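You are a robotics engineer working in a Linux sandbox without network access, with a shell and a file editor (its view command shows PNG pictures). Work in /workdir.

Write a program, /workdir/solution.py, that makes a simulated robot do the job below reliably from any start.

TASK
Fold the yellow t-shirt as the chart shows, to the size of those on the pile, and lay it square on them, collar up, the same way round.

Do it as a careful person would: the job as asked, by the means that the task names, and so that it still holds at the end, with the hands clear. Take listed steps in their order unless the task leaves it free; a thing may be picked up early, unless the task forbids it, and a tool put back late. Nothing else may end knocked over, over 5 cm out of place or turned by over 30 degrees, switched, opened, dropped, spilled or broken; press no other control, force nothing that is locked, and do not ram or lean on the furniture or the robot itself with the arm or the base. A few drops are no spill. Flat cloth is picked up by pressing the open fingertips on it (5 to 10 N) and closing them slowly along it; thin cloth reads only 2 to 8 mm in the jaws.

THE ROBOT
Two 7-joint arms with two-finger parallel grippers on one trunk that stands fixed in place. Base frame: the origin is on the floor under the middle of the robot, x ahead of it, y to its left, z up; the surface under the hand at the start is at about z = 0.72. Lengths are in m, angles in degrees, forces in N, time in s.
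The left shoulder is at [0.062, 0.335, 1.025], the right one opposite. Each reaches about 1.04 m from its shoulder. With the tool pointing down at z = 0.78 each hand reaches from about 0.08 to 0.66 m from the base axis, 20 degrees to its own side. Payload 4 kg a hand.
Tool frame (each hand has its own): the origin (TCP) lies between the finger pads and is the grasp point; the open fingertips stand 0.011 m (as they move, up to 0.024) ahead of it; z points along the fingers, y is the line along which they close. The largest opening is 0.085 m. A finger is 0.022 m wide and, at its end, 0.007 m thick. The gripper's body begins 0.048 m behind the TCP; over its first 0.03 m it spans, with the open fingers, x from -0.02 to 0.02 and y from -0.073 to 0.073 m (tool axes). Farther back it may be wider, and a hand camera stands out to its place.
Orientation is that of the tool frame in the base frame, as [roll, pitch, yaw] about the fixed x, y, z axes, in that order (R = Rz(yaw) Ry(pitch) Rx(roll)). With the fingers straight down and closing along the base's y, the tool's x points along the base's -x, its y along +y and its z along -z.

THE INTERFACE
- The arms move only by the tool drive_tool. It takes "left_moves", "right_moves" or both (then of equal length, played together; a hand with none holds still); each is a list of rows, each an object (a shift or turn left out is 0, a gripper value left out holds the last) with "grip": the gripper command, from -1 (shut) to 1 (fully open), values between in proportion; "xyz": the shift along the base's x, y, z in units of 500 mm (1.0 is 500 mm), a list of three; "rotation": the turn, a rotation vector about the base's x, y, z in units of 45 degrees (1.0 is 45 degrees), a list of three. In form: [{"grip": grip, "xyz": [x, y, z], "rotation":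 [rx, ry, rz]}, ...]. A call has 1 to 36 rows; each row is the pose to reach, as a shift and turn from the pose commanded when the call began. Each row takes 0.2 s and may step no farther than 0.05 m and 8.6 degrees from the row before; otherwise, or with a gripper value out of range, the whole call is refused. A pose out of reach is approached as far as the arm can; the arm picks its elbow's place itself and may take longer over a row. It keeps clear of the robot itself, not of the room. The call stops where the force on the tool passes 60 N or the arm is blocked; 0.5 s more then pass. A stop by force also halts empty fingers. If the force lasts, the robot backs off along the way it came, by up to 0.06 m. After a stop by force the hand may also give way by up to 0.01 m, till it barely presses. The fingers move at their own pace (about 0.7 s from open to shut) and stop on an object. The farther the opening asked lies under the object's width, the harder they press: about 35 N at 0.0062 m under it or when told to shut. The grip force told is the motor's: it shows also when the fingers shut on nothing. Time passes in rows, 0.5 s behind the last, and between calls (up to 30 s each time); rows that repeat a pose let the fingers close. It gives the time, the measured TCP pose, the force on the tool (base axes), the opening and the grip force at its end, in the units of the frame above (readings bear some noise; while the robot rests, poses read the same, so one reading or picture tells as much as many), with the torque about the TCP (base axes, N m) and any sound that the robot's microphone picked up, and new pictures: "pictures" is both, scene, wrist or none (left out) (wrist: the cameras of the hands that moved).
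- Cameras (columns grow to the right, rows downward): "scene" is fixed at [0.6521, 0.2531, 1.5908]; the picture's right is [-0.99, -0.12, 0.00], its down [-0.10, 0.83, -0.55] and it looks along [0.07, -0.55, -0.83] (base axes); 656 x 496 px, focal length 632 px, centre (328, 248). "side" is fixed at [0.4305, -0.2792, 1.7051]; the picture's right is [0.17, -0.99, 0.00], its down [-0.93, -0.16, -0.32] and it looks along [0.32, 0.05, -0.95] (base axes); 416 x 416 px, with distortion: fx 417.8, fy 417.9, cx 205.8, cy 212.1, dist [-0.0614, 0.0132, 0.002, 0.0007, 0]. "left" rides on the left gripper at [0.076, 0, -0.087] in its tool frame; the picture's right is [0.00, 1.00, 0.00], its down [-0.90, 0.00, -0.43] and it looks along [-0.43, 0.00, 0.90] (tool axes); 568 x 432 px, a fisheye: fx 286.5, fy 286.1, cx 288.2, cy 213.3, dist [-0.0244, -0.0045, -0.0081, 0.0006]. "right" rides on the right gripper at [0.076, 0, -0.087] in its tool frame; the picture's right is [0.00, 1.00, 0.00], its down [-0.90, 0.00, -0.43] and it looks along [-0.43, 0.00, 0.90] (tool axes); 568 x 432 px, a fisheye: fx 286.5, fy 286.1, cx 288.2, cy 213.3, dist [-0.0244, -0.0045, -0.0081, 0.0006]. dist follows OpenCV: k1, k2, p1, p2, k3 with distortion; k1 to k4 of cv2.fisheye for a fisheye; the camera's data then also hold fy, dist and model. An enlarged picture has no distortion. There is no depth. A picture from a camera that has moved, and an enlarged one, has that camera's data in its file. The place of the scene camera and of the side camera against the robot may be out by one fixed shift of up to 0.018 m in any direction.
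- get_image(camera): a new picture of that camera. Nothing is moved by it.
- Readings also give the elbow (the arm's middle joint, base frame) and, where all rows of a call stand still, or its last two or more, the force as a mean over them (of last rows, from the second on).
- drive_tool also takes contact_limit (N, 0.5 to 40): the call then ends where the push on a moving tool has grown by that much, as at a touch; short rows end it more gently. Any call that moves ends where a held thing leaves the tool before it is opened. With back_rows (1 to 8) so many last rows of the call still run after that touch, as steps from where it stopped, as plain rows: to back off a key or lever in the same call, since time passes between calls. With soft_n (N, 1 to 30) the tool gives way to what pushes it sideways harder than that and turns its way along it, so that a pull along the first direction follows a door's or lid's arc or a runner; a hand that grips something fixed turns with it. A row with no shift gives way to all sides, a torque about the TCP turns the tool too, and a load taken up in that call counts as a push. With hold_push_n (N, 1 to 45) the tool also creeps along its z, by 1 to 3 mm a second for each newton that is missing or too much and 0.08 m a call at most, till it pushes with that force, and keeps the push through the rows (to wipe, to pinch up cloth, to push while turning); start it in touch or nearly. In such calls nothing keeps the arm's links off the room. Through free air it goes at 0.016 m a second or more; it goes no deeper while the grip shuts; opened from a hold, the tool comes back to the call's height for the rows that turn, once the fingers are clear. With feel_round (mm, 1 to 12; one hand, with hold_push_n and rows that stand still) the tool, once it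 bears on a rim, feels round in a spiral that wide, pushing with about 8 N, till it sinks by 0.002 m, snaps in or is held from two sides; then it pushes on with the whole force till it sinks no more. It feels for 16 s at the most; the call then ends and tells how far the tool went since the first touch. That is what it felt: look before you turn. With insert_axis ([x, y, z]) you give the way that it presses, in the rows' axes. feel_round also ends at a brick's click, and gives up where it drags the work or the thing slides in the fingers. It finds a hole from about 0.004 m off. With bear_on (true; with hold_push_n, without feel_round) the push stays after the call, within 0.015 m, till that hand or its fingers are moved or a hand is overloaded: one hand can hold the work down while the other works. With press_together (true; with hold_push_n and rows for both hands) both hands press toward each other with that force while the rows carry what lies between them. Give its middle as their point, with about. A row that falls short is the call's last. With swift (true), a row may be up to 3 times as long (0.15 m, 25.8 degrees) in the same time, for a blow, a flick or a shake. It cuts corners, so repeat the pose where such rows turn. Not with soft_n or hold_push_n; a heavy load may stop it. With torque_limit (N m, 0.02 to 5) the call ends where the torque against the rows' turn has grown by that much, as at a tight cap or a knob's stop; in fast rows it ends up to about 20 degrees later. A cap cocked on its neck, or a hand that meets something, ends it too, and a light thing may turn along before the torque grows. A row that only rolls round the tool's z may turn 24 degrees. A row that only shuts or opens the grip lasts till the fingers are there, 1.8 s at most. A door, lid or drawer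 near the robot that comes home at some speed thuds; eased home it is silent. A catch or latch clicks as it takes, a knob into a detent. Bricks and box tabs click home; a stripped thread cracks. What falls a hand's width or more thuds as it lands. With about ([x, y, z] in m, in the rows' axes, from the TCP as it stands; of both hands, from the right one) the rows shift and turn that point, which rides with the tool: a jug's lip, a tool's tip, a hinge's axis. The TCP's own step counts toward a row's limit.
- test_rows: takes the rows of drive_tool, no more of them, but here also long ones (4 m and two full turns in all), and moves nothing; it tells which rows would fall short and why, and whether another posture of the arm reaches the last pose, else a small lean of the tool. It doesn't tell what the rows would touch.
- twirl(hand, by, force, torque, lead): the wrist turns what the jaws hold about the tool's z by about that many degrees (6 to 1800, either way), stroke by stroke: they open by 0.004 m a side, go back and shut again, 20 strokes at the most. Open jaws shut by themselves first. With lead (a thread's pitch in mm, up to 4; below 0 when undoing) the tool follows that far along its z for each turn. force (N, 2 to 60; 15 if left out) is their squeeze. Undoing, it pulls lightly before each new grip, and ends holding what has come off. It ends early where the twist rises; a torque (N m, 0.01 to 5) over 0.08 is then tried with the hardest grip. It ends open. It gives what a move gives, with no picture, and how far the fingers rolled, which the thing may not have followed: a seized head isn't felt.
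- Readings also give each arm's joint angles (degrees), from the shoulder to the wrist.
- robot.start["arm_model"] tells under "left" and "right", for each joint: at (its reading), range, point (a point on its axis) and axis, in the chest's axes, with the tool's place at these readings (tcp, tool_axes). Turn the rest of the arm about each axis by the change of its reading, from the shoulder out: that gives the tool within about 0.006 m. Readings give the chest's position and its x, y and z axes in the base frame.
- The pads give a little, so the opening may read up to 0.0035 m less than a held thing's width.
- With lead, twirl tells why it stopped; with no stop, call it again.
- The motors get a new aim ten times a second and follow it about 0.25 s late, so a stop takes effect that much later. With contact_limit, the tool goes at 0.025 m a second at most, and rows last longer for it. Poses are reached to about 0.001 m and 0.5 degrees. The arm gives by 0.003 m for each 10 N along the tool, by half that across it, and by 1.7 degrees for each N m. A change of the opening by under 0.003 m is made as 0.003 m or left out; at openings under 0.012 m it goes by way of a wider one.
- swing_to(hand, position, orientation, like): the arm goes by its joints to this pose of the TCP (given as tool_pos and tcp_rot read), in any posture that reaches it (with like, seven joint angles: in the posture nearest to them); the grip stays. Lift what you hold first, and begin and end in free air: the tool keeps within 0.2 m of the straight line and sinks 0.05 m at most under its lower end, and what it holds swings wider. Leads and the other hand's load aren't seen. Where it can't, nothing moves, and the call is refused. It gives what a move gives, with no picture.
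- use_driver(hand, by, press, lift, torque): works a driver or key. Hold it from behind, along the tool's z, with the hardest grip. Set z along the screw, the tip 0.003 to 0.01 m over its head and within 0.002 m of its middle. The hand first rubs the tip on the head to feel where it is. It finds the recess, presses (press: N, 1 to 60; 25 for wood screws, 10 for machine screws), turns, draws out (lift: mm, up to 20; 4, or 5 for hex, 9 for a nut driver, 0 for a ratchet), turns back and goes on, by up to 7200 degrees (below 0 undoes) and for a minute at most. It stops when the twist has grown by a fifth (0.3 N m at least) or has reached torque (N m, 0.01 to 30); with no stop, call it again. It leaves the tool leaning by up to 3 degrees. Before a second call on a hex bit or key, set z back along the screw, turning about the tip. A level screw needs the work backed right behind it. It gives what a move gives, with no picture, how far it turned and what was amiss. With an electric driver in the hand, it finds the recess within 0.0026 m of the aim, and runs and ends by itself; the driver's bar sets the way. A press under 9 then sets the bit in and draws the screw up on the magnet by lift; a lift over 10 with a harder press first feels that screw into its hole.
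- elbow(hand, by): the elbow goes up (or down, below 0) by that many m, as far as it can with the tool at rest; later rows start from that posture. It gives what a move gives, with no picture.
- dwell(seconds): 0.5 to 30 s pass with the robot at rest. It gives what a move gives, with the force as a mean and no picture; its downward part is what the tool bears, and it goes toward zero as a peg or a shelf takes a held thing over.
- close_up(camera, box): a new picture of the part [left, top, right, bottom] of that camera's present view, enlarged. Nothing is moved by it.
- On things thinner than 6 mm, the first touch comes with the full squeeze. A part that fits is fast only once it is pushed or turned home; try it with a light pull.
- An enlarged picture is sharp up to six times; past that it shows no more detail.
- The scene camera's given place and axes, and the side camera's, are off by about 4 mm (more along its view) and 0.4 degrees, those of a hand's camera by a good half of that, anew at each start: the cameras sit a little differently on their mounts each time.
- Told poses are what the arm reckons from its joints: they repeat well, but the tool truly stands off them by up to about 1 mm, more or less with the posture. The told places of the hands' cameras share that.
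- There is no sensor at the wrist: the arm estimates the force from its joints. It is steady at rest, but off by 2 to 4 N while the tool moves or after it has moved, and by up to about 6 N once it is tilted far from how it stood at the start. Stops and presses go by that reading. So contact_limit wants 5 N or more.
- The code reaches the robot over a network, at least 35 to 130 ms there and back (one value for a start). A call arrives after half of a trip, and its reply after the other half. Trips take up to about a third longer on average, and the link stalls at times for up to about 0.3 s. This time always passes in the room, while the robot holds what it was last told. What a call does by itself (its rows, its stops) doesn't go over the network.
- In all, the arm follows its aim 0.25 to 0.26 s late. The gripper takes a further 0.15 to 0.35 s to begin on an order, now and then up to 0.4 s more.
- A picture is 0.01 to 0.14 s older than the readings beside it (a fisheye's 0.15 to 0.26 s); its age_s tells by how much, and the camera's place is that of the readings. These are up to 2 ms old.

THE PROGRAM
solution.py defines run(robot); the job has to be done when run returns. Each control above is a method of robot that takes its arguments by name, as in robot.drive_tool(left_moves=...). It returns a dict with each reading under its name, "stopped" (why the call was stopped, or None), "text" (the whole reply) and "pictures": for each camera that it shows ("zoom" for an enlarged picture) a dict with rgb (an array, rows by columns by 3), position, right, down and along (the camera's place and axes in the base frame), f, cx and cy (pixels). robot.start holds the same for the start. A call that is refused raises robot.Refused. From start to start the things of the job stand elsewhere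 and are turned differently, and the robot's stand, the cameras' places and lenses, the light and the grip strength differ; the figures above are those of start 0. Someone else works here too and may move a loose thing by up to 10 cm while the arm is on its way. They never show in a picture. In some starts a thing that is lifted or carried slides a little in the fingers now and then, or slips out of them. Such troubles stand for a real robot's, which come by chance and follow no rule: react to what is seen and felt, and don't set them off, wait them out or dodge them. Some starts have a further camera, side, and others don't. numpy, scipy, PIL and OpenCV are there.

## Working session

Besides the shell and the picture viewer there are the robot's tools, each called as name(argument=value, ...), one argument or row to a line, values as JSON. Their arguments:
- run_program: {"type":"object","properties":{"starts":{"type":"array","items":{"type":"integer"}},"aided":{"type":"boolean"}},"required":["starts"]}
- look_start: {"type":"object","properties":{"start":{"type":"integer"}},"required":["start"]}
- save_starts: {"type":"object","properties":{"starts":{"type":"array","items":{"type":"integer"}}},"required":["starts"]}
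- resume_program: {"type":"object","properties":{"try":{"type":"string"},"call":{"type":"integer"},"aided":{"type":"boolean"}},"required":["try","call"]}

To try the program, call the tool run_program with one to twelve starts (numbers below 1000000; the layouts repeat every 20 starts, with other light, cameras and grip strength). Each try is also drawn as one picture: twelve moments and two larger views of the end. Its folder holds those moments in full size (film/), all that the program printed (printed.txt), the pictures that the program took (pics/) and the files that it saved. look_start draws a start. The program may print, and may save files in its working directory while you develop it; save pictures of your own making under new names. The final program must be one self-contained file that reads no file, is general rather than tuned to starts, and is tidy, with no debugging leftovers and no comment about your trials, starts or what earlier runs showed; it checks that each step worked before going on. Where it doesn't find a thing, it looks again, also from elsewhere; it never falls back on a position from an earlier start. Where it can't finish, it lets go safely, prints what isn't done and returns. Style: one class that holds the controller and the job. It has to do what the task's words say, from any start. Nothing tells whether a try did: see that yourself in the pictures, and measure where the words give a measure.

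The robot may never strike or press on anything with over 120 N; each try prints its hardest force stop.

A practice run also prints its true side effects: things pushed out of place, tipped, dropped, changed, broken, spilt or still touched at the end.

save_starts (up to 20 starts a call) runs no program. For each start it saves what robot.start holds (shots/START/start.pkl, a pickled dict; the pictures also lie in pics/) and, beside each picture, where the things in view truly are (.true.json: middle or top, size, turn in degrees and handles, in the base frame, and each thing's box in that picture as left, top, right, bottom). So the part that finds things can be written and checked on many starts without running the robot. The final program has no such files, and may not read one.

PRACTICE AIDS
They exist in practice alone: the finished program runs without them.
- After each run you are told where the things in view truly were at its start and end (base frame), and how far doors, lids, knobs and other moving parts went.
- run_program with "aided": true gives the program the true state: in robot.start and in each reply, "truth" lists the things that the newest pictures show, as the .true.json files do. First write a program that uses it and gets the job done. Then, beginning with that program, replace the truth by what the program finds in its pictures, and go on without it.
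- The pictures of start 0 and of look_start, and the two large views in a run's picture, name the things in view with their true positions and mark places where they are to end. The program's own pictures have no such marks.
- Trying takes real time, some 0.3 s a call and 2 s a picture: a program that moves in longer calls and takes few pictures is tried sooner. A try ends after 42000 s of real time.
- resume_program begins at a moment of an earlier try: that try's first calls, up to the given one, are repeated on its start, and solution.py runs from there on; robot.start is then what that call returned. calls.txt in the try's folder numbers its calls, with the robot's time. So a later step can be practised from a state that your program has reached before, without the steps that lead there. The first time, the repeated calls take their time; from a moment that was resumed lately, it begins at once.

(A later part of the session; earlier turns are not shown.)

```bash
cd /workdir; cat src/10_vision.py src/20_motion.py
```

```text
# ---- pictures ----

def project(picture, points):
    """Where points fall in a hand's picture (column, row), and whether they show there clear of the fingers."""
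    offset = points - picture["position"]
    x, y, z = (offset @ picture[axis] for axis in ("right", "down", "along"))
    if picture.get("model") == "fisheye":
        radius = np.hypot(x, y) + 1e-9
        theta = np.arctan2(radius, z)
        scale = theta * np.polyval([*picture["dist"][::-1], 1], theta ** 2) / radius
        shown = theta < 0.95
    else:
        scale = 1 / np.maximum(z, 0.01)
        shown = z > 0.01
    column = picture["f"] * x * scale + picture["cx"]
    row = picture.get("fy", picture["f"]) * y * scale + picture["cy"]
    rows, columns = picture["rgb"].shape[:2]
    shown &= (column > 1) & (column < columns - 2) & (row > 1) & (row < rows - 2)
    if picture.get("fingers_shut"):
        shown &= y < 0.125 * z + 0.7 * np.maximum(np.abs(x) - 0.2 * z, 0)
    else:
        shown &= (y < 0.125 * z) | ((np.abs(x) < 0.30 * z) & (y < 0.38 * z))
    return column, row, shown


def top_view(picture, centre, half, res, height=0.002):
    """Sort what a picture shows on the plane at this height into table, yellow cloth and the blue of a print."""
    origin = np.asarray(centre, float) - half
    steps = np.arange(round(2 * half / res) + 1) * res
    x, y = np.meshgrid(origin[0] + steps, origin[1] + steps, indexing="ij")
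    column, row, seen = project(picture, np.dstack([x, y, np.full_like(x, TABLE_Z + height)]))
    rgb = cv2.GaussianBlur(picture["rgb"].astype(np.float32), (0, 0), 0.9)
    rgb = cv2.remap(rgb, column.astype(np.float32), row.astype(np.float32), cv2.INTER_LINEAR)
    if not seen.any():
        return View(origin, res, seen, seen, seen, seen)
    blueness = np.log((rgb[..., 2] + 4) / (rgb[..., 0] + 4))
    light = rgb[..., 0] / np.percentile(rgb[..., 0][seen], 70)
    bluest = np.sort(blueness[seen & (light > 0.45)])
    level = bluest[max(len(bluest) // 2, len(bluest) - round(0.08 / res ** 2))]
    return View(origin, res, seen, seen & (np.abs(blueness - level) < 0.10) & (light > 0.3),
                seen & (blueness < level - 0.58), seen & (blueness > level + 0.22))


def relief(pictures, view):
    """The height of the surface at each cell of a view: that at which the pictures' grain agrees best, where it does agree."""
    def blurred(image, sigma):
        return cv2.GaussianBlur(image, (0, 0), sigma)

    places = cells_of(view, np.ones_like(view.seen)).reshape(*view.seen.shape, 2)
    shades = [np.log(blurred(picture["rgb"].astype(np.float32).sum(2), 0.7) + 10) for picture in pictures]
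    grains = [shade - blurred(shade, 4) for shade in shades]
    heights = np.arange(-0.004, 0.13, 0.002)
    agreement = []
    for height in heights:
        points = np.dstack([places, np.full(view.seen.shape, TABLE_Z + height)])
        seen = [cv2.remap(grain, *np.float32(project(picture, points)[:2]), cv2.INTER_LINEAR) for picture, grain in zip(pictures, grains)]
        seen = [grain / np.sqrt(blurred(grain ** 2, 2) + 1e-5) for grain in seen]
        agreement.append(blurred(np.mean([a * b for a, b in itertools.combinations(seen, 2)], 0), 4))
    return np.where(np.max(agreement, 0) > 0.3, heights[np.argmax(agreement, 0)], 0.0)


def disc(radius):
    size = 2 * max(1, round(radius)) + 1
    return cv2.getStructuringElement(cv2.MORPH_ELLIPSE, (size, size))


def morph(mask, operation, radius):
    return cv2.morphologyEx(mask.astype(np.uint8), operation, disc(radius)) > 0


def cells_of(view, mask):
    return view.origin + view.res * np.argwhere(mask)


def sample(view, image, points):
    index = np.moveaxis((np.asarray(points) - view.origin) / view.res, -1, 0)
    return ndimage.map_coordinates(image.astype(np.float32), index.reshape(2, -1), order=1).reshape(index.shape[1:])


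def hull_mask(view, points):
    corners = cv2.convexHull(np.round(16 * (points - view.origin) / view.res).astype(np.int32)[:, ::-1].copy())
    return cv2.fillConvexPoly(np.zeros(view.seen.shape, np.uint8), corners, 1, shift=4) > 0


def largest(mask):
    labels, count = ndimage.label(mask)
    return labels == 1 + np.argmax(np.bincount(labels.ravel())[1:]) if count else mask


def rectangle(frame, length, width):
    return place(frame, np.array([1, 1, -1, -1]) * length / 2, np.array([1, -1, -1, 1]) * width / 2)


def best_frame(cost, guess):
    simplex = guess + np.vstack([np.zeros(3), np.diag([0.01, 0.01, 5])])
    return optimize.minimize(cost, guess, method="Nelder-Mead", options={"initial_simplex": simplex, "xatol": 1e-3, "fatol": 1e-4}).x


def outline(half, spacing=0.008):
    """Points along the outline that has this left half, and the outward direction at each."""
    corners = np.vstack([half, half[-2::-1] * (1, -1)])
    points, normals = [], []
    for a, b in zip(corners, corners[1:]):
        count = math.ceil(np.linalg.norm(b - a) / spacing)
        points += [a + (b - a) * (k + 0.5) / count for k in range(count)]
        normals += [left_of(unit(b - a))] * count
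    return np.array(points), np.array(normals)


def find_pile(picture, centre, half, res):
    """The frame (middle, heading of the collar) of the printed thing that has a folded shirt's outline, and its fit."""
    view = top_view(picture, centre, half, res, PILE_HEIGHT - 0.011)
    solid = ndimage.binary_fill_holes(view.cloth | view.ink)
    blurred = cv2.GaussianBlur(solid.astype(np.float32), (0, 0), 0.005 / res)
    points, normals = outline(FOLDED)
    camera = picture["position"]

    def fit(frame):
        edge, outward = place(frame, *points.T), place((0, 0, frame[2]), *normals.T)
        foot = (camera[:2] - edge) * 0.02 / (camera[2] - TABLE_Z)
        edge += foot * ((foot * outward).sum(1) > 0)[:, None]
        return np.mean(sample(view, blurred, edge - 0.007 * outward) - sample(view, blurred, edge + 0.007 * outward))

    best = (None, 0.0)
    prints, count = ndimage.label(morph(view.ink & morph(solid, cv2.MORPH_ERODE, 0.02 / res), cv2.MORPH_DILATE, 0.012 / res))
    for label in range(1, count + 1):
        spot = cells_of(view, prints == label).mean(0)
        guess = max((np.append(place((*spot, heading), s, t), heading) for heading in range(-180, 180, 10)
                     for s in (0.045, 0.06) for t in (-0.02, -0.005)), key=fit)
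        frame = best_frame(lambda frame: -fit(frame), guess)
        if fit(frame) > best[1]:
            best = (frame, fit(frame))
    return best


def pile_mask(view, picture, pile):
    """The cells of a view of the table that the pile covers or hides."""
    corners = rectangle(pile, PILE_SIZE[0] + 0.02, PILE_SIZE[1] + 0.02)
    camera = picture["position"]
    spread = (camera[2] - TABLE_Z) / (camera[2] - TABLE_Z - PILE_HEIGHT)
    return hull_mask(view, np.vstack([corners, camera[:2] + (corners - camera[:2]) * spread]))


def front_edge(view, top, beside):
    """The table's edge toward the robot, as a frame on it that heads into the table."""
    points = cells_of(view, top & morph(beside, cv2.MORPH_DILATE, 1.5))
    points = points[np.linalg.norm(points, axis=1) < 0.9]
    best = np.zeros(len(points), bool)
    for heading in np.arange(-80, 80, 0.5):
        depth = points @ along(heading)
        counts, bins = np.histogram(depth, np.arange(0.0, 0.8, 0.008))
        near = np.abs(depth - bins[np.argmax(counts)] - 0.004) < 0.008
        if near.sum() > best.sum():
            best = near
    if best.sum() * view.res < 0.3:
        return None
    middle = points[best].mean(0)
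    normal = np.linalg.svd(points[best] - middle, full_matrices=False)[2][1]
    return np.append(middle, angle_of(normal * np.sign(normal @ middle)))


def plan_lane(view, blocked, edge, pile, shirt):
    """Where to spread the shirt: the frame of its hem at which both hands have the most reach and room to spare."""
    room = (ndimage.distance_transform_edt(~blocked) - ndimage.distance_transform_edt(blocked)) * view.res
    hems = np.stack(np.meshgrid(np.arange(0.3, 0.8, 0.005), np.arange(-0.7, 0.7, 0.005)), -1).reshape(-1, 2)
    hems = hems[np.abs(local(edge, hems)[:, 0] - 0.07) < 0.12]
    beside = (*pile[:2], edge[2])
    hems = hems[local(beside, hems)[:, 1] * np.sign(local(beside, shirt)[1]) > 0.2]
    s, t = (grid.ravel() for grid in np.meshgrid(np.linspace(0, SHIRT_LENGTH, 12), np.linspace(-1, 1, 7)))
    body, sleeves = (t * np.interp(s, [0.0, 0.18, 0.34, SHIRT_LENGTH], half) for half in ([0.175, 0.175, 0.165, 0.06], [0.175, 0.2, 0.24, 0.1]))
    best = (-np.inf,)
    for heading in range(-44, 41, 4):
        def at(s, t):
            return hems + place((0, 0, heading), s, t)

        def clearance(t):
            return sample(view, room, hems[:, None] + place((0, 0, heading), s, t)).min(1)

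        lay = [1.045 - distance(hand, at(SHIRT_LENGTH - 0.03, SIDE[hand] * 0.135)) for hand in HANDS]
        pick = [0.98 - distance(hand, at(0.31, SIDE[hand] * 0.135)) for hand in HANDS]
        fold = [1.0 - np.min([np.maximum(distance(hand, at(0.02, side * 0.14)), distance(OTHER[hand], at(0.335, side * 0.215)))
                               for hand in HANDS], 0) for side in (1, -1)]
        inside = [local(edge, at(0, side * SHIRT_HALF))[:, 0] - 0.005 for side in (1, -1)]
        spare = clearance(sleeves) + 0.01
        clear = [2 * clearance(body), np.maximum(spare, 0.5 * spare)]
        margins = np.array([np.min(margin, 0) for margin in (lay, pick, fold, inside, clear)])
        askew = np.radians(np.abs(np.degrees(np.arctan2(*at(0.2, 0).T[::-1])) - heading))
        score = np.minimum(margins.min(0), 0.025) + 4 * np.minimum(margins.min(0), 0.005) - 0.03 * askew ** 2
        score += 0.2 * np.minimum(margins, [[0.06], [0.1], [0.1], [0.04], [0.06]]).sum(0)
        i = np.argmax(score)
        if score[i] > best[0]:
            best = (score[i], np.append(hems[i], heading), margins[:, i])
    return best[1:]


def sight_of(view, cloth):
    """The largest piece of this cloth."""
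    mask = ndimage.binary_fill_holes(largest(morph(cloth, cv2.MORPH_OPEN, 2)))
    ink = cells_of(view, largest(view.ink & morph(mask, cv2.MORPH_ERODE, 2)))
    return Sight(view, mask, cells_of(view, mask), mask.sum() * view.res ** 2, ink.mean(0) if len(ink) * view.res ** 2 > 2e-4 else None)


def widest_pair(points):
    """The two points of an outline that lie farthest apart."""
    hull = cv2.convexHull(points.astype(np.float32))[:, 0].astype(float)
    i, j = np.unravel_index(np.argmax(np.linalg.norm(hull[:, None] - hull, axis=2)), (len(hull),) * 2)
    return hull[i], hull[j]


def corner_at(points, tip):
    """A corner of the cloth: its tip, and the heading in which it sticks out."""
    return tip, angle_of(tip - points[np.linalg.norm(points - tip, axis=1) < 0.04].mean(0))


def corner_toward(points, heading):
    return corner_at(points, points[np.argmax(points @ along(heading))])


def outermost(points, s, side):
    """How far to this side points (s, t) reach at this station."""
    near = np.abs(points[:, 0] - s) < 0.006
    return (side * points[near, 1]).max() if near.any() else 0.0


def end_of(points, t, end):
    """How far ahead (end 1) or back (end -1) points (s, t) reach on this line."""
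    return end * outermost(points[:, ::-1], t, end)


def match_shirt(sight):
    """The frame of the flat shirt whose outline best follows the cloth's, if only in part, and the length over which it does."""
    res, half, middle = 0.005, 66, 0.22
    shrink = sight.view.res / res
    small = cv2.GaussianBlur(cv2.resize(sight.mask.astype(np.float32), None, fx=shrink, fy=shrink, interpolation=cv2.INTER_AREA), (0, 0), 0.8)
    places = sight.view.origin + (np.moveaxis(np.indices(small.shape), 0, -1) + 0.5) * res - sight.view.res / 2
    points, normals = outline(SHIRT - (middle, 0), res)
    best = (None, -np.inf)
    for heading in range(-180, 180, 4):
        def cells(points):
            return np.round(place((0, 0, heading), *points.T) / res + half).astype(np.int32)

        kernel = cv2.fillPoly(np.zeros((2 * half + 1,) * 2, np.float32), [cells(points)[:, ::-1].copy()], 5 * res ** 2)
        for inside in (1, -1):
            np.add.at(kernel, tuple(cells(points - inside * 0.008 * normals).T), inside * res)
        score = cv2.filter2D(small, -1, kernel, borderType=cv2.BORDER_CONSTANT) - 5 * sight.area
        if sight.ink is not None:
            print_at = places + place((0, 0, heading), PRINT_AT[0] - middle, PRINT_AT[1])
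            score -= 5 * np.maximum(np.linalg.norm(print_at - sight.ink, axis=2) - 0.03, 0)
        cell = np.unravel_index(score.argmax(), score.shape)
        if score[cell] > best[1]:
            best = (np.append(place((*places[cell], heading), -middle), heading), score[cell])
    return best


def fit_shirt(sight, heading, sides=(1, -1)):
    """The frame (middle of the hem, heading of the collar) of a shirt whose named sides lie spread, and its outline's error."""
    outside = (ndimage.distance_transform_edt(~sight.mask) - ndimage.distance_transform_edt(sight.mask)) * sight.view.res
    across = np.linspace(-0.12 if -1 in sides else -0.06, 0.12 if 1 in sides else 0.06, 17)
    s = np.concatenate([*(np.linspace(0.05, 0.22, 9) for _ in sides), np.interp(np.abs(across), BODY[:2:-1, 1], BODY[:2:-1, 0])])
    t = np.concatenate([*(np.full(9, side * SHIRT_HALF) for side in sides), across])

    def offsets(frame):
        return sample(sight.view, outside, place(frame, s, t))

    def cost(frame):
        return np.log1p((offsets(frame) / 0.006) ** 2).mean()

    guesses = []
    for turned in heading + np.arange(-40, 41, 5):
        frame = (*sight.points.mean(0), turned)
        guesses.append(np.append(place(frame, local(frame, sight.points)[:, 0].max() - SHIRT_LENGTH, -0.04 * sum(sides)), turned))
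    frame = best_frame(cost, min(guesses, key=cost))
    return frame, math.sqrt(np.mean(offsets(frame) ** 2))


def fit_box(points, heading):
    """The rectangle that best fits a folded thing lying about this way."""
    def extent(turned):
        return np.percentile(local((0, 0, turned), points), [2, 98], axis=0)

    heading = min(heading + np.arange(-40, 40.5, 0.5), key=lambda turned: np.prod(np.diff(extent(turned), axis=0)))
    low, high = extent(heading)
    frame = np.append(place((0, 0, heading), *(low + high) / 2), heading)
    return Box(frame, *(high - low) / 0.96, local(frame, points))


def overhang(box):
    """How far a box's points stand out over it: behind it, to its right, ahead of it and to its left."""
    return np.concatenate([-box.points.min(0), box.points.max(0)]) - np.tile([box.length, box.width], 2) / 2


class ShirtFolder:
    def __init__(self, robot):
        self.robot = robot
        self.reply = robot.start
        self.aim = {hand: self.measured(hand, WIDE) for hand in HANDS}
        self.ahead = {hand: bearing(hand, self.aim[hand].tip) for hand in HANDS}
        self.edge = self.pile = self.lane = self.shirt_at = None

    # ---- moving the arms ----

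    def measured(self, hand, width):
        rot = Rotation.from_euler("xyz", self.reply[hand + "_tcp_rot"], degrees=True)
        fingers = rot.apply(UP)
        slant = along(angle_of(fingers)) * math.degrees(math.acos(np.clip(-fingers[2], -1, 1)))
        pose = Pose(np.array(self.reply[hand + "_tool_pos"]) + fingers * finger_lead(width), 0.0, slant, width)
        facing = -(rotation_of(pose).inv() * rot).as_rotvec(degrees=True)[2]
        return pose._replace(facing=bearing(hand, pose.tip) + wrap(facing - bearing(hand, pose.tip)))

    def drive(self, rows, **options):
        """Send rows of poses; True if they all ran and the hands got to the last."""
        moves = {}
        for hand, poses in rows.items():
            start = self.aim[hand]
            moves[hand + "_moves"] = [
                {"grip": float(np.clip(2 * pose.width / WIDE - 1, -1, 1)),
                 "xyz": ((tcp_of(pose) - tcp_of(start)) / 0.5).tolist(),
                 "rotation": ((rotation_of(pose) * rotation_of(start).inv()).as_rotvec() / (math.pi / 4)).tolist()}
                for pose in poses]
        self.reply = self.robot.drive_tool(**moves, **options)
        arrived = not self.reply["stopped"]
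        for hand, poses in rows.items():
            got = self.measured(hand, poses[-1].width)
            arrived &= np.linalg.norm(got.tip - poses[-1].tip) < 0.025
            arrived &= (rotation_of(got) * rotation_of(poses[-1]).inv()).magnitude() < 0.15
        for hand, poses in rows.items():
            self.aim[hand] = poses[-1] if arrived and not options else self.measured(hand, poses[-1].width)
        return bool(arrived)

    @staticmethod
    def rows_needed(a, b):
        turn = 4 * max((rotation_of(blend(a, b, f + 0.25)) * rotation_of(blend(a, b, f)).inv()).magnitude() for f in (0, 0.375, 0.75))
        sway = 0.024 * turn + 1.6 * abs(finger_lead(b.width) - finger_lead(a.width))
        way = np.linalg.norm(b.tip - a.tip)
        return max(1, math.ceil(max(way / b.step, (way + sway) / 0.049, turn / 0.143) - 1e-6))

    def move(self, paths, **options):
        """Take the hands through their poses in step with each other."""
        rows = {hand: [] for hand in paths}
        last = {hand: self.aim[hand] for hand in paths}
        for i in range(max(len(path) for path in paths.values())):
            goal = {hand: path[min(i, len(path) - 1)] for hand, path in paths.items()}
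            count = max(self.rows_needed(last[hand], goal[hand]) for hand in paths)
            for hand in paths:
                rows[hand] += [blend(last[hand], goal[hand], (k + 1) / count) for k in range(count)]
            last = goal
        total = len(next(iter(rows.values())))
        return all(self.drive({hand: poses[i:i + 36] for hand, poses in rows.items()}, **options)
                   for i in range(0, total, 36))

    def go(self, paths, **options):
        if not self.move(paths, **options):
            raise Setback(self.reply["stopped"] or "an arm fell short")

    def go_pairs(self, *pairs):
        self.go({hand: [pair[hand] for pair in pairs] for hand in HANDS})

    def swing(self, hand, pose):
        """Go to a pose in free air with the elbow up, where it is clear of the walls and of the other arm."""
        like = [-SIDE[hand] * bearing(hand, pose.tip), 15, 0, 85, 0, 55, 0]
        try:
            self.reply = self.robot.swing_to(hand=hand, position=tcp_of(pose._replace(width=self.aim[hand].width)).tolist(),
                                             orientation=rotation_of(pose).as_euler("xyz", degrees=True).tolist(), like=like)
        except self.robot.Refused:
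            return False
        self.aim[hand] = self.measured(hand, self.aim[hand].width)
        return not self.reply["stopped"]

    def straighten(self, hand):
        """Bring the elbow back up where it has wandered to the side."""
        if abs(self.reply[hand + "_joint angles"][2]) > 35:
            self.swing(hand, self.aim[hand])

    @staticmethod
    def camera_pose(position, heading, pitch):
        """The pose that puts a hand's camera here, looking pitch degrees up from straight down."""
        pose = Pose(np.array(position), heading, along(heading) * (pitch + CAMERA_TILT), WIDE)
        return shifted(pose, -rotation_of(pose).apply(CAMERA_ON_TOOL - UP * finger_lead(WIDE)))

    def picture(self, hand):
        return {**self.robot.get_image(camera=hand)["pictures"][hand], "fingers_shut": self.aim[hand].width < 0.01}

    def parked(self, hand, busy):
        """A pose of waiting, well to its own side of the place where the other hand is busy."""
        aside = max(local(self.edge, busy)[1] + SIDE[hand] * 0.45, local(self.edge, self.pile[:2])[1] - 0.38)
        aside -= local(self.edge, SHOULDER[hand][:2])[1]
        heading = self.edge[2] + math.degrees(math.asin(np.clip(aside / 0.54, -0.95, 0.95)))
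        heading = SIDE[hand] * np.clip(SIDE[hand] * heading, -25, 60)
        return Pose(above(SHOULDER[hand][:2] + 0.54 * along(heading), 0.32), heading, 10 * along(heading), WIDE)

    def clear_of_table(self, hand):
        pose = self.aim[hand]
        return pose._replace(tip=above(pose.tip, max(0.10, pose.tip[2] - TABLE_Z)), step=0.045)

    def from_pile(self, points):
        return np.linalg.norm(np.maximum(np.abs(local(self.pile, points)) - np.array(PILE_SIZE) / 2, 0), axis=-1)

    def clear_of_pile(self, pose, by=0.006):
        points = gripper_points(pose)
        return not ((self.from_pile(points[:, :2]) < 0.012) & (points[:, 2] < TABLE_Z + PILE_HEIGHT + by)).any()

    def over_pile(self, pose):
        """The pose, raised as far as it takes to clear the pile."""
        while not self.clear_of_pile(pose):
            pose = shifted(pose, UP * 0.005)
        return pose

    @staticmethod
    def nearest_hand(*spots):
        return min(HANDS, key=lambda hand: max(distance(hand, spot) for spot in spots))
```

```bash
cd /workdir; cat src/30_survey.py src/40_spread.py
```

```text
    # ---- finding the table, the pile and the shirt ----

    def survey(self):
        """Look over the table till its edge, the pile and the shirt are found, and choose the lane for the work."""
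        pictures = []
        for turned in (0, 20, -12):
            def lookout(hand, reach, pitch):
                heading = self.ahead[hand] + turned
                return self.camera_pose(above(SHOULDER[hand][:2] + reach * along(heading), 0.50), heading, pitch)

            for hand in HANDS[::-1 if turned < 0 else 1]:
                self.swing(hand, lookout(hand, 0.50, 0))
            pictures += [self.picture(hand) for hand in HANDS]
            self.move({hand: [lookout(hand, 0.58, 20)] for hand in HANDS})
            pictures += [self.picture(hand) for hand in HANDS]
            if self.map_table(pictures):
                return
        raise Setback("the table, the pile and the shirt are not all in sight")

    def map_table(self, pictures):
        centre, half, res = (0.6, 0.0), 0.95, 0.004
        pile, fit = max((find_pile(picture, centre, half, res) for picture in pictures), key=lambda found: found[1])
        views = [top_view(picture, centre, half, res) for picture in pictures]
        view = views[0]
        table = largest(morph(np.any([v.table for v in views], 0), cv2.MORPH_OPEN, 5))
        cloth = np.any([v.cloth | v.ink for v in views], 0)
        edge = front_edge(view, table, morph(np.any([v.seen & ~v.table for v in views], 0) & ~table & ~cloth, cv2.MORPH_OPEN, 4))
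        if fit < 0.5 or edge is None:
            return False
        inward = local(edge, cells_of(view, np.ones_like(table)))[:, 0].reshape(table.shape)
        labels, _ = ndimage.label(cloth & (inward > -0.05) & (inward < 0.62))
        on_table = np.isin(labels, labels[morph(table, cv2.MORPH_DILATE, 3) & (labels > 0)])
        shirt = sight_of(view, on_table & ~np.any([pile_mask(view, picture, pile) for picture in pictures], 0))
        if shirt.area < 0.008:
            return False
        blocked = morph((inward > 0.03) & ~table & ~on_table, cv2.MORPH_OPEN, 5)
        blocked |= hull_mask(view, rectangle(pile, PILE_SIZE[0] + 0.01, PILE_SIZE[1] + 0.01))
        self.pile, self.edge, self.shirt_at = pile, edge, shirt.points.mean(0)
        self.lane, self.margins = plan_lane(view, blocked, edge, pile, self.shirt_at)
        return True

    def look_from(self, hand, xy, height, heading, pitch):
        other = OTHER[hand]
        self.go({hand: [self.clear_of_table(hand), self.camera_pose(above(xy, height), heading, pitch)],
                 other: [self.clear_of_table(other), self.parked(other, xy)]})
        for arm in HANDS:
            self.straighten(arm)
        return self.picture(hand)

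    def shirt_in(self, picture, middle, thick):
        view = top_view(picture, middle, 0.45, 0.002, thick)
        return sight_of(view, (view.cloth | view.ink) & ~pile_mask(view, picture, self.pile))

    def see_shirt(self, middle=None, thick=0.004, height=0.54):
        """The shirt from above, looked for round this place, else in the lane, and then all over the table."""
        middle = place(self.lane, 0.21) if middle is None else middle
        for _ in range(2):
            xy = middle - 0.26 * height * along(self.lane[2])
            sight = self.shirt_in(self.look_from(self.nearest_hand(middle), xy, height, self.lane[2], -3), middle, thick)
            if sight.area > 0.012:
                return sight
            self.survey()
            middle = self.shirt_at
        raise Setback("the shirt is not in sight")

    def see_pile(self):
        hand = self.nearest_hand(self.pile)
        heading = bearing(hand, self.pile)
        return self.look_from(hand, self.pile[:2] - 0.06 * along(heading), 0.46, heading, 0)

    def find_pile_again(self):
        pile, fit = find_pile(self.see_pile(), self.pile[:2], 0.3, 0.002)
        if fit < 0.5:
            self.survey()
        else:
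            self.pile = pile

    # ---- taking hold of cloth and letting go ----

    def holds(self, hand):
        return self.aim[hand].width == 0 and self.reply[hand + "_grip_width"] > 0.0012

    def check_holds(self, hands=HANDS):
        if not all(self.holds(hand) for hand in hands):
            raise Setback("the cloth has slipped out of the fingers")

    def straddle(self, hand, spot, outward, facing, tilt, thick=0.0, draw=0.004, width=0.04, turns=48, floor=0.0, other=None):
        """The poses, open and shut, of a pinch with one finger on the cloth at this spot and the other outward of it."""
        tilts = np.arange(-36, 67, 2)
        options = []
        for turned in range(-turns, turns + 1, 8):
            out = along(facing + turned + math.copysign(90, wrap(outward - facing)))
            slants = np.outer(tilts, along(facing + turned)) - out * math.degrees(math.asin(thick / width))
            costs = strain(hand, above(spot + out * width / 2, floor + 0.008), slants, other) + np.abs(tilts - tilt) / 3 + abs(turned) / 2
            options += [(cost, facing + turned, slant, out) for cost, slant in zip(costs, slants) if np.isfinite(cost)]
        for _, facing, slant, out in sorted(options, key=lambda option: option[0]):
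            pose = resting(Pose(None, facing, slant, width), spot + out * width / 2, floor - PRESS)
            if floor >= PILE_HEIGHT or self.clear_of_pile(pose):
                return pose, resting(pose, spot + out * draw, floor - PRESS, width=0.0)
        raise OutOfReach(f"the {hand} hand has no room to pinch the cloth")

    def straddles(self, wishes, **options):
        """Pinches for the hands' wishes (spot, outward, facing, tilt); the nearer hand makes way for the farther one."""
        grips = {}
        for hand in far_first({hand: wish[0] for hand, wish in wishes.items()}):
            grips[hand] = self.straddle(hand, *wishes[hand], other=grips.get(OTHER[hand], [None])[0], **options)
        return grips

    def approach(self, poses):
        """Bring these hands to just above these poses, and the other one out of the way."""
        paths = {hand: [self.clear_of_table(hand), shifted(pose, UP * 0.10), shifted(pose, UP * 0.055), shifted(pose, UP * 0.03)]
                 for hand, pose in poses.items()}
        for hand in set(HANDS) - set(poses):
            paths[hand] = [self.clear_of_table(hand), self.parked(hand, poses[OTHER[hand]].tip[:2])]
        self.go(paths)

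    def check_pinch(self, hands, thickness=0.0):
        if not all(self.holds(hand) and self.reply[hand + "_grip_width"] > thickness for hand in hands):
            self.let_go()
            raise Miss("the fingers have missed the cloth")

    def pinch(self, grips, strokes=5, thickness=0.0):
        """Set the open fingertips on the cloth and close them along it."""
        self.approach({hand: grip[0] for hand, grip in grips.items()})
        rows = {}
        for hand, (opened, shut) in grips.items():
            self.aim[hand] = self.measured(hand, opened.width)
            sway = np.append(along(opened.facing), 0) * 0.0015
            rows[hand] = [shifted(opened, UP * 0.01), shifted(opened, UP * 0.003), opened]
            rows[hand] += [shifted(blend(opened, shut, min(1, k / strokes)), sway * (k % 2)) for k in range(1, strokes + 3)]
        self.go(rows)
        self.check_pinch(grips, thickness)

    @staticmethod
    def letting_go(hand, pose, onward, rows, other=None):
        """The poses for a way of letting go, with the hand moving on in this direction."""
        way = rows[-2][0]
        most = max(66, np.linalg.norm(pose.slant) + 3)
        slant = reach(hand, pose.tip[:2] + onward * way, height_of(pose), pose.facing, pose.slant, most, other=other).slant
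        return [resting(pose, pose.tip[:2] + onward * on, height_of(pose) + rise, width=width, step=0.045,
                        slant=pose.slant + (slant - pose.slant) * min(1, on / way)) for on, rise, width in rows]

    def let_go(self):
        """Lower whatever the hands hold up into the lane, and open them."""
        for hand in HANDS:
            self.aim[hand] = self.measured(hand, self.aim[hand].width)
        shut = [hand for hand in HANDS if self.aim[hand].width == 0]
        if any(self.holds(hand) and height_of(self.aim[hand]) > 0.08 for hand in shut):
            for pair in (self.pair(0.3, 0.3, 0.11, 35), self.pair(0.06, 0.05, 0.11, 25)):
                self.move({hand: [pair[hand]] for hand in shut})
        self.move({hand: [shifted(self.aim[hand], UP * rise, width=0.04) for rise in (0.004, 0.008, 0.012, 0.016, 0.05)]
                   for hand in HANDS})

    def slide(self, frame, goal, thick):
        """Press the open fingertips on the cloth in the middle of this frame, and slide and turn it on the table to the goal."""
        hand = self.nearest_hand(frame, goal)
        turn = 1.04 * wrap(goal[2] - frame[2])
        facing = bearing(hand, frame) - turn / 4
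        leans = [np.linalg.norm(reach(hand, spot[:2], 0.02, facing, np.zeros(2)).slant) for spot in (frame, goal)]
        start = Pose(above(frame, thick), facing, along(facing) * leans[0], WIDE)
        self.approach({hand: start})
        self.move({hand: [resting(start, frame, 0.004)]}, contact_limit=5)
        pressed = Pose(np.append(goal[:2], self.aim[hand].tip[2]), facing, along(bearing(hand, goal)) * leans[1], WIDE, 0.012)
        self.move({hand: [pressed._replace(facing=facing + turn * share) for share in (0.2, 1)]}, hold_push_n=8)
        self.move({hand: [shifted(self.aim[hand], UP * 0.05, step=0.025)]})

    # ---- spreading the shirt ----

    def pair(self, s, height, half, tilt, toe_in=20, step=0.045):
        """Poses of both hands side by side in the lane."""
        heading = self.lane[2]
        return {hand: reach(hand, place(self.lane, s, side * half), height, heading - side * toe_in, tilt * along(heading - side * 20), 100, step)
                for hand, side in SIDE.items()}

    def corner_grips(self, corners, style, deeper):
        """Pinches for the corners (tip, heading) that the hands are to take."""
        across = corners["left"][0] - corners["right"][0]
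        heading = self.lane[2] + np.clip(wrap(angle_of(across) - 90 - self.lane[2]), -20, 20)
        wishes = {}
        for hand, (tip, sticking_out) in corners.items():
            facing = heading - SIDE[hand] * style.toe_in
            flank = math.copysign(90, wrap(sticking_out - facing))
            askew = wrap(sticking_out - facing - flank)
            facing += askew - np.clip(askew, -55, 55)
            spot = tip - (style.inset + deeper) * along(sticking_out) - style.draw * along(facing + flank)
            wishes[hand] = spot, facing + flank, facing, 25 if np.linalg.norm(across) < 0.2 else 10
        return self.straddles(wishes, draw=style.draw)

    def farthest(self, half, limit):
        """How far along the lane, up to this limit, both hands can hold the shirt up."""
        def reachable(s):
            self.pair(s, HANG_HEIGHT - 0.08, half, 45)
            self.pair(s, HANG_HEIGHT, half, 45)
            return s

        return first_possible(reachable, np.arange(limit, 0.1, -0.01))

    def hold_up(self, style):
        """Lift the shirt clear of the table and draw it taut between the hands; gives half their distance."""
        left, right = (self.aim[hand].tip[:2] for hand in HANDS)
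        picked = local(self.lane, (left + right) / 2)[0]
        half = np.clip(np.linalg.norm(left - right) / 2 - 0.008, 0.07, style.widest - 0.005)
        s, tilt = (self.farthest(0.15, SHIRT_LENGTH) - style.swing, 60) if style.swing else (0.25, 45)
        self.go_pairs({hand: shifted(self.aim[hand], UP * 0.06, step=0.03) for hand in HANDS},
                      self.pair((picked + s) / 2, 0.25, half, 30, (style.toe_in + 20) / 2), self.pair(s, HANG_HEIGHT, half, tilt, style.toe_in),
                      self.pair(s, HANG_HEIGHT + 0.002, half, tilt, style.toe_in))
        self.check_holds()
        slack = self.move({hand: [pose] for hand, pose in self.pair(s, HANG_HEIGHT, style.widest, tilt, style.toe_in).items()}, contact_limit=5)
        self.check_holds()
        return np.linalg.norm(self.aim["left"].tip - self.aim["right"].tip) / 2 - (0 if slack else 0.008)

    def lay_down(self, half, style):
        """Draw the hanging shirt along the lane onto the table, and let go of it."""
        onward, drop = (1, 0.05) if style.away else (-1, 0.015)

        def pair(s, height, tilt, step=0.045):
            return self.pair(s, height, half, tilt, style.toe_in, step)

        def descent(far):
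            start, end = (style.near, far)[::onward]
            if style.swing:
                out = pair(start, HANG_HEIGHT, 60, 0.0495)
                way = [{hand: shifted(pose, -style.swing * np.append(along(self.lane[2]), 0), step=0.01) for hand, pose in out.items()},
                       out, pair(start, HANG_HEIGHT - 0.08, 60)]
            else:
                way = [pair(start + onward * on, HANG_HEIGHT - down, 25 if style.away else 45) for on, down in ((0, 0), (0.015, 0.05))]
            way += [pair((start + end) / 2, 0.21 if style.swing else 0.23, 35), pair(end - 0.04 * onward, drop + 0.03, 30), pair(end, drop, 30, 0.02)]
            return {hand: [pair[hand] for pair in way] + self.letting_go(hand, way[-1][hand], -along(self.lane[2] - SIDE[hand] * style.splay), STROKE)
                    for hand in HANDS}

        limit = 0.40 if style.away else self.farthest(0.15, SHIRT_LENGTH) if style.swing else SHIRT_LENGTH + 0.05
        paths = first_possible(descent, np.arange(limit, 0.2, -0.01))
        self.go({hand: [self.over_pile(pose) for pose in path] for hand, path in paths.items()})

    def handiest_spot(self, shirt, misses):
        """A spot on the cloth near one of its ends, where a hand comes at it most easily."""
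        inner = cells_of(shirt.view, morph(shirt.mask, cv2.MORPH_ERODE, (0.015 + 0.004 * misses) / shirt.view.res))
        inner = inner[(local(self.edge, inner)[:, 0] > 0.03) & (self.from_pile(inner) > 0.05)]
        if not len(inner):
            return shirt.points.mean(0)
        stretch = np.maximum(np.minimum(*(distance(hand, inner) for hand in HANDS)) - 0.85, 0)
        return inner[np.argmax(np.linalg.norm(inner - shirt.points.mean(0), axis=1) - 3 * stretch)]

    def lay_across(self, spot, height):
        """Pinch the shirt with one hand at this spot, which lies no higher than this; hang it up, and lay it across the lane."""
        hand = self.nearest_hand(spot)

        def pose(xy, height, step=0.045):
            return reach(hand, xy, height, bearing(hand, xy), 10 * along(bearing(hand, xy)), 90, step)

        def way(half):
            far, middle, near = (place(self.lane, 0.16, SIDE[hand] * t) for t in (-half, 0, half))
            poses = [pose(spot, 0.3), pose((2 * spot + far) / 3, 0.56), pose(far, 0.54), pose(far, 0.46), pose(middle, 0.24), pose(near, 0.04)]
            return poses + self.letting_go(hand, poses[-1], unit(near - far), DROP)

        path = first_possible(way, (0.16, 0.12, 0.08, 0.04))
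        start = pose(spot, height)._replace(width=0.05)
        self.approach({hand: start})
        self.move({hand: [resting(start, spot, 0.0)]}, contact_limit=6)
        self.go({hand: [self.aim[hand]._replace(width=width) for width in (0.04, 0.03, 0.02, 0.01, 0, 0, 0)]})
        self.check_pinch([hand])
        self.go({hand: [self.over_pile(pose) for pose in path], OTHER[hand]: [self.parked(OTHER[hand], self.lane[:2])]})

    def side_by_side(self, a, b):
        """The ways to share two corners between the hands."""
        apart = local(self.lane, a[0])[1] - local(self.lane, b[0])[1]
        ways = [dict(zip(HANDS, order)) for order in ((a, b), (b, a))[::1 if apart > 0 else -1]]
        return ways if abs(apart) < 0.1 else ways[:1]

    def known_holds(self, shirt, points, last):
        """Where the shirt's outline can be made out: the holds that lead to its hanging by the hem, front toward the robot."""
        frame, fit = match_shirt(shirt)
        hem = {side: corner_toward(points, frame[2] + side * 135) for side in (1, -1)}
        top = {side: corner_toward(points, frame[2] + side * 60) for side in (1, -1)}
        has_hem = {side: np.linalg.norm(hem[side][0] - place(frame, 0, side * SHIRT_HALF)) < 0.04 for side in hem}
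        has_top = {side: (local(frame, top[side][0]) * (1, side) > (0.2, 0.1)).all() for side in top}
        if fit < (0.45 if all(has_hem.values()) else 0.52):
            return
        print_may_hide = local(frame, shirt.points)[:, 0].max() < 0.4
        face_up = shirt.ink is not None or (print_may_hide and abs(wrap(frame[2] - self.lane[2])) > 90)
        turn = abs(wrap(frame[2] + 180 * face_up - self.lane[2]))
        by_hem, by_top = ({hand: ends[-side if face_up else side] for hand, side in SIDE.items()} for ends in (hem, top))
        if turn < 110:
            holds = [(BY_HEM, by_hem)] * (all(has_hem.values()) and not face_up) + [(BY_TOP, by_top)] * all(has_top.values())
            yield from holds[::-1 if last is BY_HEM else 1]
        for side in (1, -1):
            if has_hem[side] and has_top[side]:
                yield from ((BY_CORNERS, corners) for corners in self.side_by_side(hem[side], top[side]))

    def holds_for(self, shirt, last, lay):
        """The ways (style, corner for each hand) to take the shirt next, the most promising first."""
        on_table = local(self.edge, shirt.points)[:, 0] > -0.03
        points = shirt.points[on_table & (np.minimum(*(distance(hand, shirt.points) for hand in HANDS)) < 0.97)]
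        if len(points) < 500:
            return
        heading = self.lane[2]
        if last is BY_HEAP:
            ahead = points @ along(heading)
            yield BY_TOP, {"left": corner_toward(points[ahead < ahead.min() + 0.2], heading + 85), "right": corner_toward(points, heading - 130)}
        if last is BY_TOP:
            near = {hand: corner_toward(points, heading + side * 145) for hand, side in SIDE.items()}
            if abs(np.linalg.norm(near["left"][0] - near["right"][0]) - 2 * SHIRT_HALF) < 0.05:
                yield BY_HEM, near
        yield from self.known_holds(shirt, points, last)
        if last is not None:
            far = {hand: corner_toward(points, heading + side * 60) for hand, side in SIDE.items()}
            if lay % 4 and np.linalg.norm(far["left"][0] - far["right"][0]) > 0.2:
                yield BY_CORNERS, far
            lowest = corner_toward(points, heading)
            opposite = corner_at(points, points[np.argmax(np.linalg.norm(points - lowest[0], axis=1))])
            yield from ((BY_CORNERS, corners) for corners in self.side_by_side(lowest, opposite))
        ends = [corner_at(points, tip) for tip in widest_pair(points)]
        yield from ((BY_HEAP, corners) for corners in self.side_by_side(*ends))

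    def choose_hold(self, shirt, last, lay, misses):
        """The best hold that the hands can take; after misses a deeper one, and then the next best."""
        possible = []
        for style, corners in self.holds_for(shirt, last, lay):
            try:
                possible.append((style, first_possible(lambda deeper: self.corner_grips(corners, style, deeper),
                                                       0.01 * (misses % 2) + np.array([0, 0.012, 0.024]))))
            except OutOfReach:
                continue
            if len(possible) > misses // 2:
                break
        return possible[misses // 2 % len(possible)] if possible else (None, None)

    def lies_ready(self, shirt, leeway):
        """The shirt's frame if it lies flat and face down in the lane, else None."""
        frame, error = fit_shirt(shirt, self.lane[2])
        outline = local(frame, shirt.points)
        whole = all(outermost(outline, 0.07, side) > 0.135 and (side * outline[:, 1]).max() > 0.18 for side in (1, -1))
        in_lane = abs(wrap(frame[2] - self.lane[2])) < 18 and np.linalg.norm(frame[:2] - self.lane[:2]) < 0.08
        hem = np.median([end_of(outline, t, -1) for t in np.linspace(-0.11, 0.11, 7)])
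        return frame if shirt.ink is None and error < 0.008 + leeway and whole and in_lane and hem < 0.032 else None

    def spread(self, shirt):
        """Hang the shirt by two corners and lay it out, by better ones each time, till it lies flat and face down."""
        last, misses = None, 0
        for lay in range(MOST_LAYS):
            frame = self.lies_ready(shirt, 0.0003 * lay) if last is not None else None
            if frame is not None:
                return frame, shirt
            style, grips = self.choose_hold(shirt, last, lay, misses)
            try:
                if grips:
                    self.pinch(grips, 4 if style.draw > 0.01 else 5)
                    self.lay_down(self.hold_up(style), style)
                elif lay == 0 and shirt.area < 0.05:
                    self.slide((*shirt.points.mean(0), 0), (*place(self.lane, 0.14, 0.015), 0), 0.05)
                else:
                    self.lay_across(self.handiest_spot(shirt, misses), 0.05)
                last, misses = style, 0
            except Miss:
                misses += 1
            except Setback:
                self.let_go()
                last, misses = None, 0
            shirt = self.see_shirt(shirt.points.mean(0) if misses and last is None else None)
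        raise Setback("the shirt would not lie flat")
```

```bash
cd /workdir; cat dev/devlog.py dev/e11.py dev/mk.sh; ls dev; ls runs | tail -20
```

```text
# ---------------- dev ----------------
import builtins,time,os,re,pickle,inspect,traceback
LOG=open('log.txt','w'); T0=time.time(); CAP=[80*60]; NOTES=[]
class TimeUp(Exception): pass
def log(*a): builtins.print(*a,file=LOG,flush=True)
def start_no(): return int(re.search(r'start(\d+)',os.getcwd()).group(1))
def r3(a): return '('+','.join(('%.3f'%x).replace('0.','.',1) if abs(x)<1 else '%.3f'%x for x in np.ravel(a))+')'
def r0(a): return '('+','.join('%.0f'%x for x in np.ravel(a))+')'
def wrapm(name):
    def deco(f):
        old=getattr(ShirtFolder,name); static=isinstance(inspect.getattr_static(ShirtFolder,name),staticmethod)
        setattr(ShirtFolder,name,staticmethod(lambda *a,**k:f(old,*a,**k)) if static else (lambda *a,**k:f(old,*a,**k))); return f
    return deco
def hem_of(o): return np.median([end_of(o,t,-1) for t in np.linspace(-0.11,0.11,7)])
def caller(skip=()):
    f=inspect.currentframe().f_back
    while f.f_code.co_name in('<lambda>','<genexpr>','<dictcomp>','move','go','drive','go_pairs','_','carry_over',*skip): f=f.f_back
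    return f.f_code.co_name
def dump(d): pickle.dump((d.lane,d.pile,NOTES),open('notes.pkl','wb'))
@wrapm('drive')
def _(old,self,rows,**o):
    if time.time()-T0>CAP[0]: raise TimeUp()
    t0=time.time(); ok=old(self,rows,**o); r=self.reply; who=caller()
    if who not in('look_from','approach','survey') or not ok: self.did=who if who in('lay_across','let_go') else getattr(self,'did','')
    log(' %s %dr %.0fs t=%.0f'%(who,len(next(iter(rows.values()))),time.time()-t0,r['clock']),*['%s%s F%s w%.1f J%s'%(h[0].upper(),r3(self.measured(h,rows[h][-1].width).tip),r0(r[h+'_ft_force']),r[h+'_grip_width']*1000,r0(r[h+'_joint angles'])) for h in rows])
    if not ok and not(o and 'changed by as much' in (r['stopped'] or '')): log('  !!',[r3(p[-1].tip) for p in rows.values()],r['stopped'],'|',' '.join(l for l in r['text'].split('\n') if not l.startswith(('left_','right_','chest','clock','truth')))[:300])
    return ok
@wrapm('swing')
def _(old,self,hand,pose):
    t0=time.time(); ok=old(self,hand,pose); r=self.reply
    log(' swing %.0fs t=%.0f'%(time.time()-t0,r['clock']),hand,ok,r0(r[hand+'_joint angles']),'' if ok else r['text'][-300:]); return ok
def picture(self,hand):
    o=self.robot.get_image(camera=hand); self.truth=o.get('truth',[]); self.cam=hand; return {**o['pictures'][hand],'fingers_shut':self.aim[hand].width<0.01}
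ShirtFolder.picture=picture
def note(d,tag,box=(149,0,429,280),frame=None):
    T=[t for t in getattr(d,'truth',[]) if 'lies_open' in t]; F=d.lane if frame is None else frame
    if T:
        T=T[0]; log('TRUTH',tag,'open',T['lies_open'],'top',T['top_z'],'own',[r3(local(d.lane,p[:2])) for p in T['own_corners']],'neck',r3(local(d.lane,T['neck'][:2])) if 'neck' in T else None)
        if frame is not None: log('STACK',tag,'centre',r3(local(d.pile,T['centre'][:2])),'corners',[r3(local(d.pile,p[:2])) for p in T['corners']],'neck',r3(local(d.pile,T['neck'][:2])),{k:v for k,v in T.items() if k not in('name','centre','corners','own_corners','neck','box')},[(r3(local(d.pile,t['centre'][:2])),round(wrap(t['yaw']+90-d.pile[2]))) for t in d.truth if t['name'].startswith('folded')])
    else: log('TRUTH',tag,'open 0 top 0 own',['(0,0)']*4,'neck (0,0)')
    d.robot.close_up(camera=d.cam,box=list(box)); NOTES.append(dict(tag=tag,spots=[],frame=F if frame is None else np.append(place(frame,-0.2),frame[2]))); dump(d)
@wrapm('survey')
def _(old,d):
    old(d); log('PILE',r3(d.pile),'EDGE',r3(d.edge),'LANE',r3(d.lane),r3(d.margins),'SHIRT',r3(d.shirt_at)); d.did='heap'
@wrapm('see_shirt')
def _(old,d,*a,**k):
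    s=old(d,*a,**k); who=caller(); note(d,d.did if who in('spread','work') else {'fold_side':'side','fold':'hem','see_packet':'yaw'}.get(who,who)); return s
@wrapm('collar_end')
def _(old,d,frame,top):
    c=old(d,frame,top); log('COLLAR',r3(local(frame,c)-(top,0))); return c
@wrapm('choose_hold')
def _(old,d,shirt,last,lay,misses):
    st,g=old(d,shirt,last,lay,misses); d.did='slide' if st is None else 'H' if st is BY_HEAP else 'F' if st is BY_HEM else 'T' if st is BY_TOP else 'N'; log('HOLD',d.did,'lay',lay,'misses',misses,'match %.2f area %.3f'%(match_shirt(shirt)[1],shirt.area)); return st,g
@wrapm('hold_up')
def _(old,d,st):
    a=np.linalg.norm(d.aim['left'].tip-d.aim['right'].tip)/2; h=old(d,st); log('HALF %.3f -> %.3f'%(a,h)); return h
@wrapm('lies_ready')
def _(old,d,shirt,lee):
    f=old(d,shirt,lee); fr,e=fit_shirt(shirt,d.lane[2])
    if e<0.015: log('FIT',f is not None,r3(local(d.lane,fr[:2])),'%.0f'%(fr[2]-d.lane[2]),'err %.4f hem %.3f'%(e,hem_of(local(fr,shirt.points))))
    return f
@wrapm('pinch')
def _(old,self,grips,*a,**k):
    if NOTES: NOTES[-1]['spots']+=[g[1].tip[:2] for g in grips.values()]; dump(self)
    log('GRIPS',*['%s f%.0f s%s'%(h[0],g[0].facing,r0(g[0].slant)) for h,g in grips.items()]); return old(self,grips,*a,**k)
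@wrapm('loose_ends')
def _(old,P,side):
    e=old(P,side); log('EDGES',side,[r0([1000*outermost(P,s,k) for s in np.arange(0.02,0.43,0.04)]) for k in(1,-1)],r3(e),'hem %.3f'%hem_of(P)); return e
@wrapm('check_strip')
def _(old,b,shirt):
    log('STRIP',r3(b.frame),r3(b[1:3]),'over',r0(1000*overhang(b)))
    try: old(b,shirt)
    except Setback:
        if STRICT[0] or b.width>0.23: raise
@wrapm('check_packet')
def _(old,p):
    log('PACKET',r3(p.frame),r3(p[1:3]),'over',r0(1000*overhang(p)))
    try: old(p)
    except Setback:
        if STRICT[0] or p.length>0.26 or p.width>0.23: raise
@wrapm('plan_transfer')
def _(old,d,p,bite):
    o=old(d,p,bite); log('TRANSFER',*['%s %s h%.3f f%.0f s%s'%(h[0],r3(local(d.pile,q.tip[:2])),height_of(q)-PILE_HEIGHT,q.facing-d.pile[2],r0(local((0,0,d.pile[2]),q.slant))) for h,q in o[2][-1].items()]); return o
STRICT=[False]
@wrapm('see_stack')
def _(old,d):
    o=old(d); h=o[1][o[0].mask]
    log('OVER',r0(1000*overhang(Box(d.pile,*PILE_SIZE,local(d.pile,o[0].points)))),o[0].ink is not None,'H',r0(1000*np.percentile(h,[10,50,90,99,100]))); note(d,'end',(174,40,404,270),d.pile); return o
@wrapm('find_pile_again')
def _(old,d):
    old(d); log('PILE2',r3(d.pile))
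_init=Setback.__init__
def _i(self,*a):
    _init(self,*a)
    if not isinstance(self,OutOfReach): log('SETBACK',*a)
Setback.__init__=_i
@wrapm('let_go')
def _(old,d):
    import sys; e=sys.exc_info()[1]
    if isinstance(e,OutOfReach): log('SETBACK reach',e,[f.name for f in traceback.extract_tb(e.__traceback__) if f.name[0] not in '<_'])
    old(d)
_run=run
def run(robot):
    try: setup(robot); _run(robot); log('END %.0f min'%((time.time()-T0)/60))
    except TimeUp: log('TIMEUP')
    except Exception: log(traceback.format_exc()); print('EXC')

def carry_over(d,paths,releases):
    d.go(paths); d.check_holds(paths)
    if caller()!='fold_side':
        for c in (*paths,'scene'): d.robot.get_image(camera=c)
    d.go(releases)
ShirtFolder.carry_over=carry_over
@wrapm('lies_square')
def _(old,d,*a):
    log('SQUARE',old(d,*a)); d.robot.get_image(camera='scene'); return False
def setup(robot):
    global HANG
    HANG=0.160 if start_no()%2 else 0.150
#!/bin/bash
cd /workdir; cat src/[0-8]*.py dev/devlog.py "$@" > solution.py
base.py
cam.py
dataset.py
devlog.py
dry.py
e1.py
e10.py
e11.py
e2.py
e3.py
e4.py
e5.py
e6.py
e7.py
e8.py
e9.py
ed.py
ends.py
kin.py
lib.py
maps.py
mk.sh
mont.py
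multi.py
policy.py
seq.py
seq2.py
shift.py
short.py
stereo.py
stub.py
t_survey.py
014_start31
014_start35
014_start36
014_start37
015_start33
015_start40
015_start43
015_start46
015_start49
015_start51
015_start56
015_start57
016_start21
016_start22
016_start24
016_start25
016_start32
016_start34
016_start38
016_start63
```

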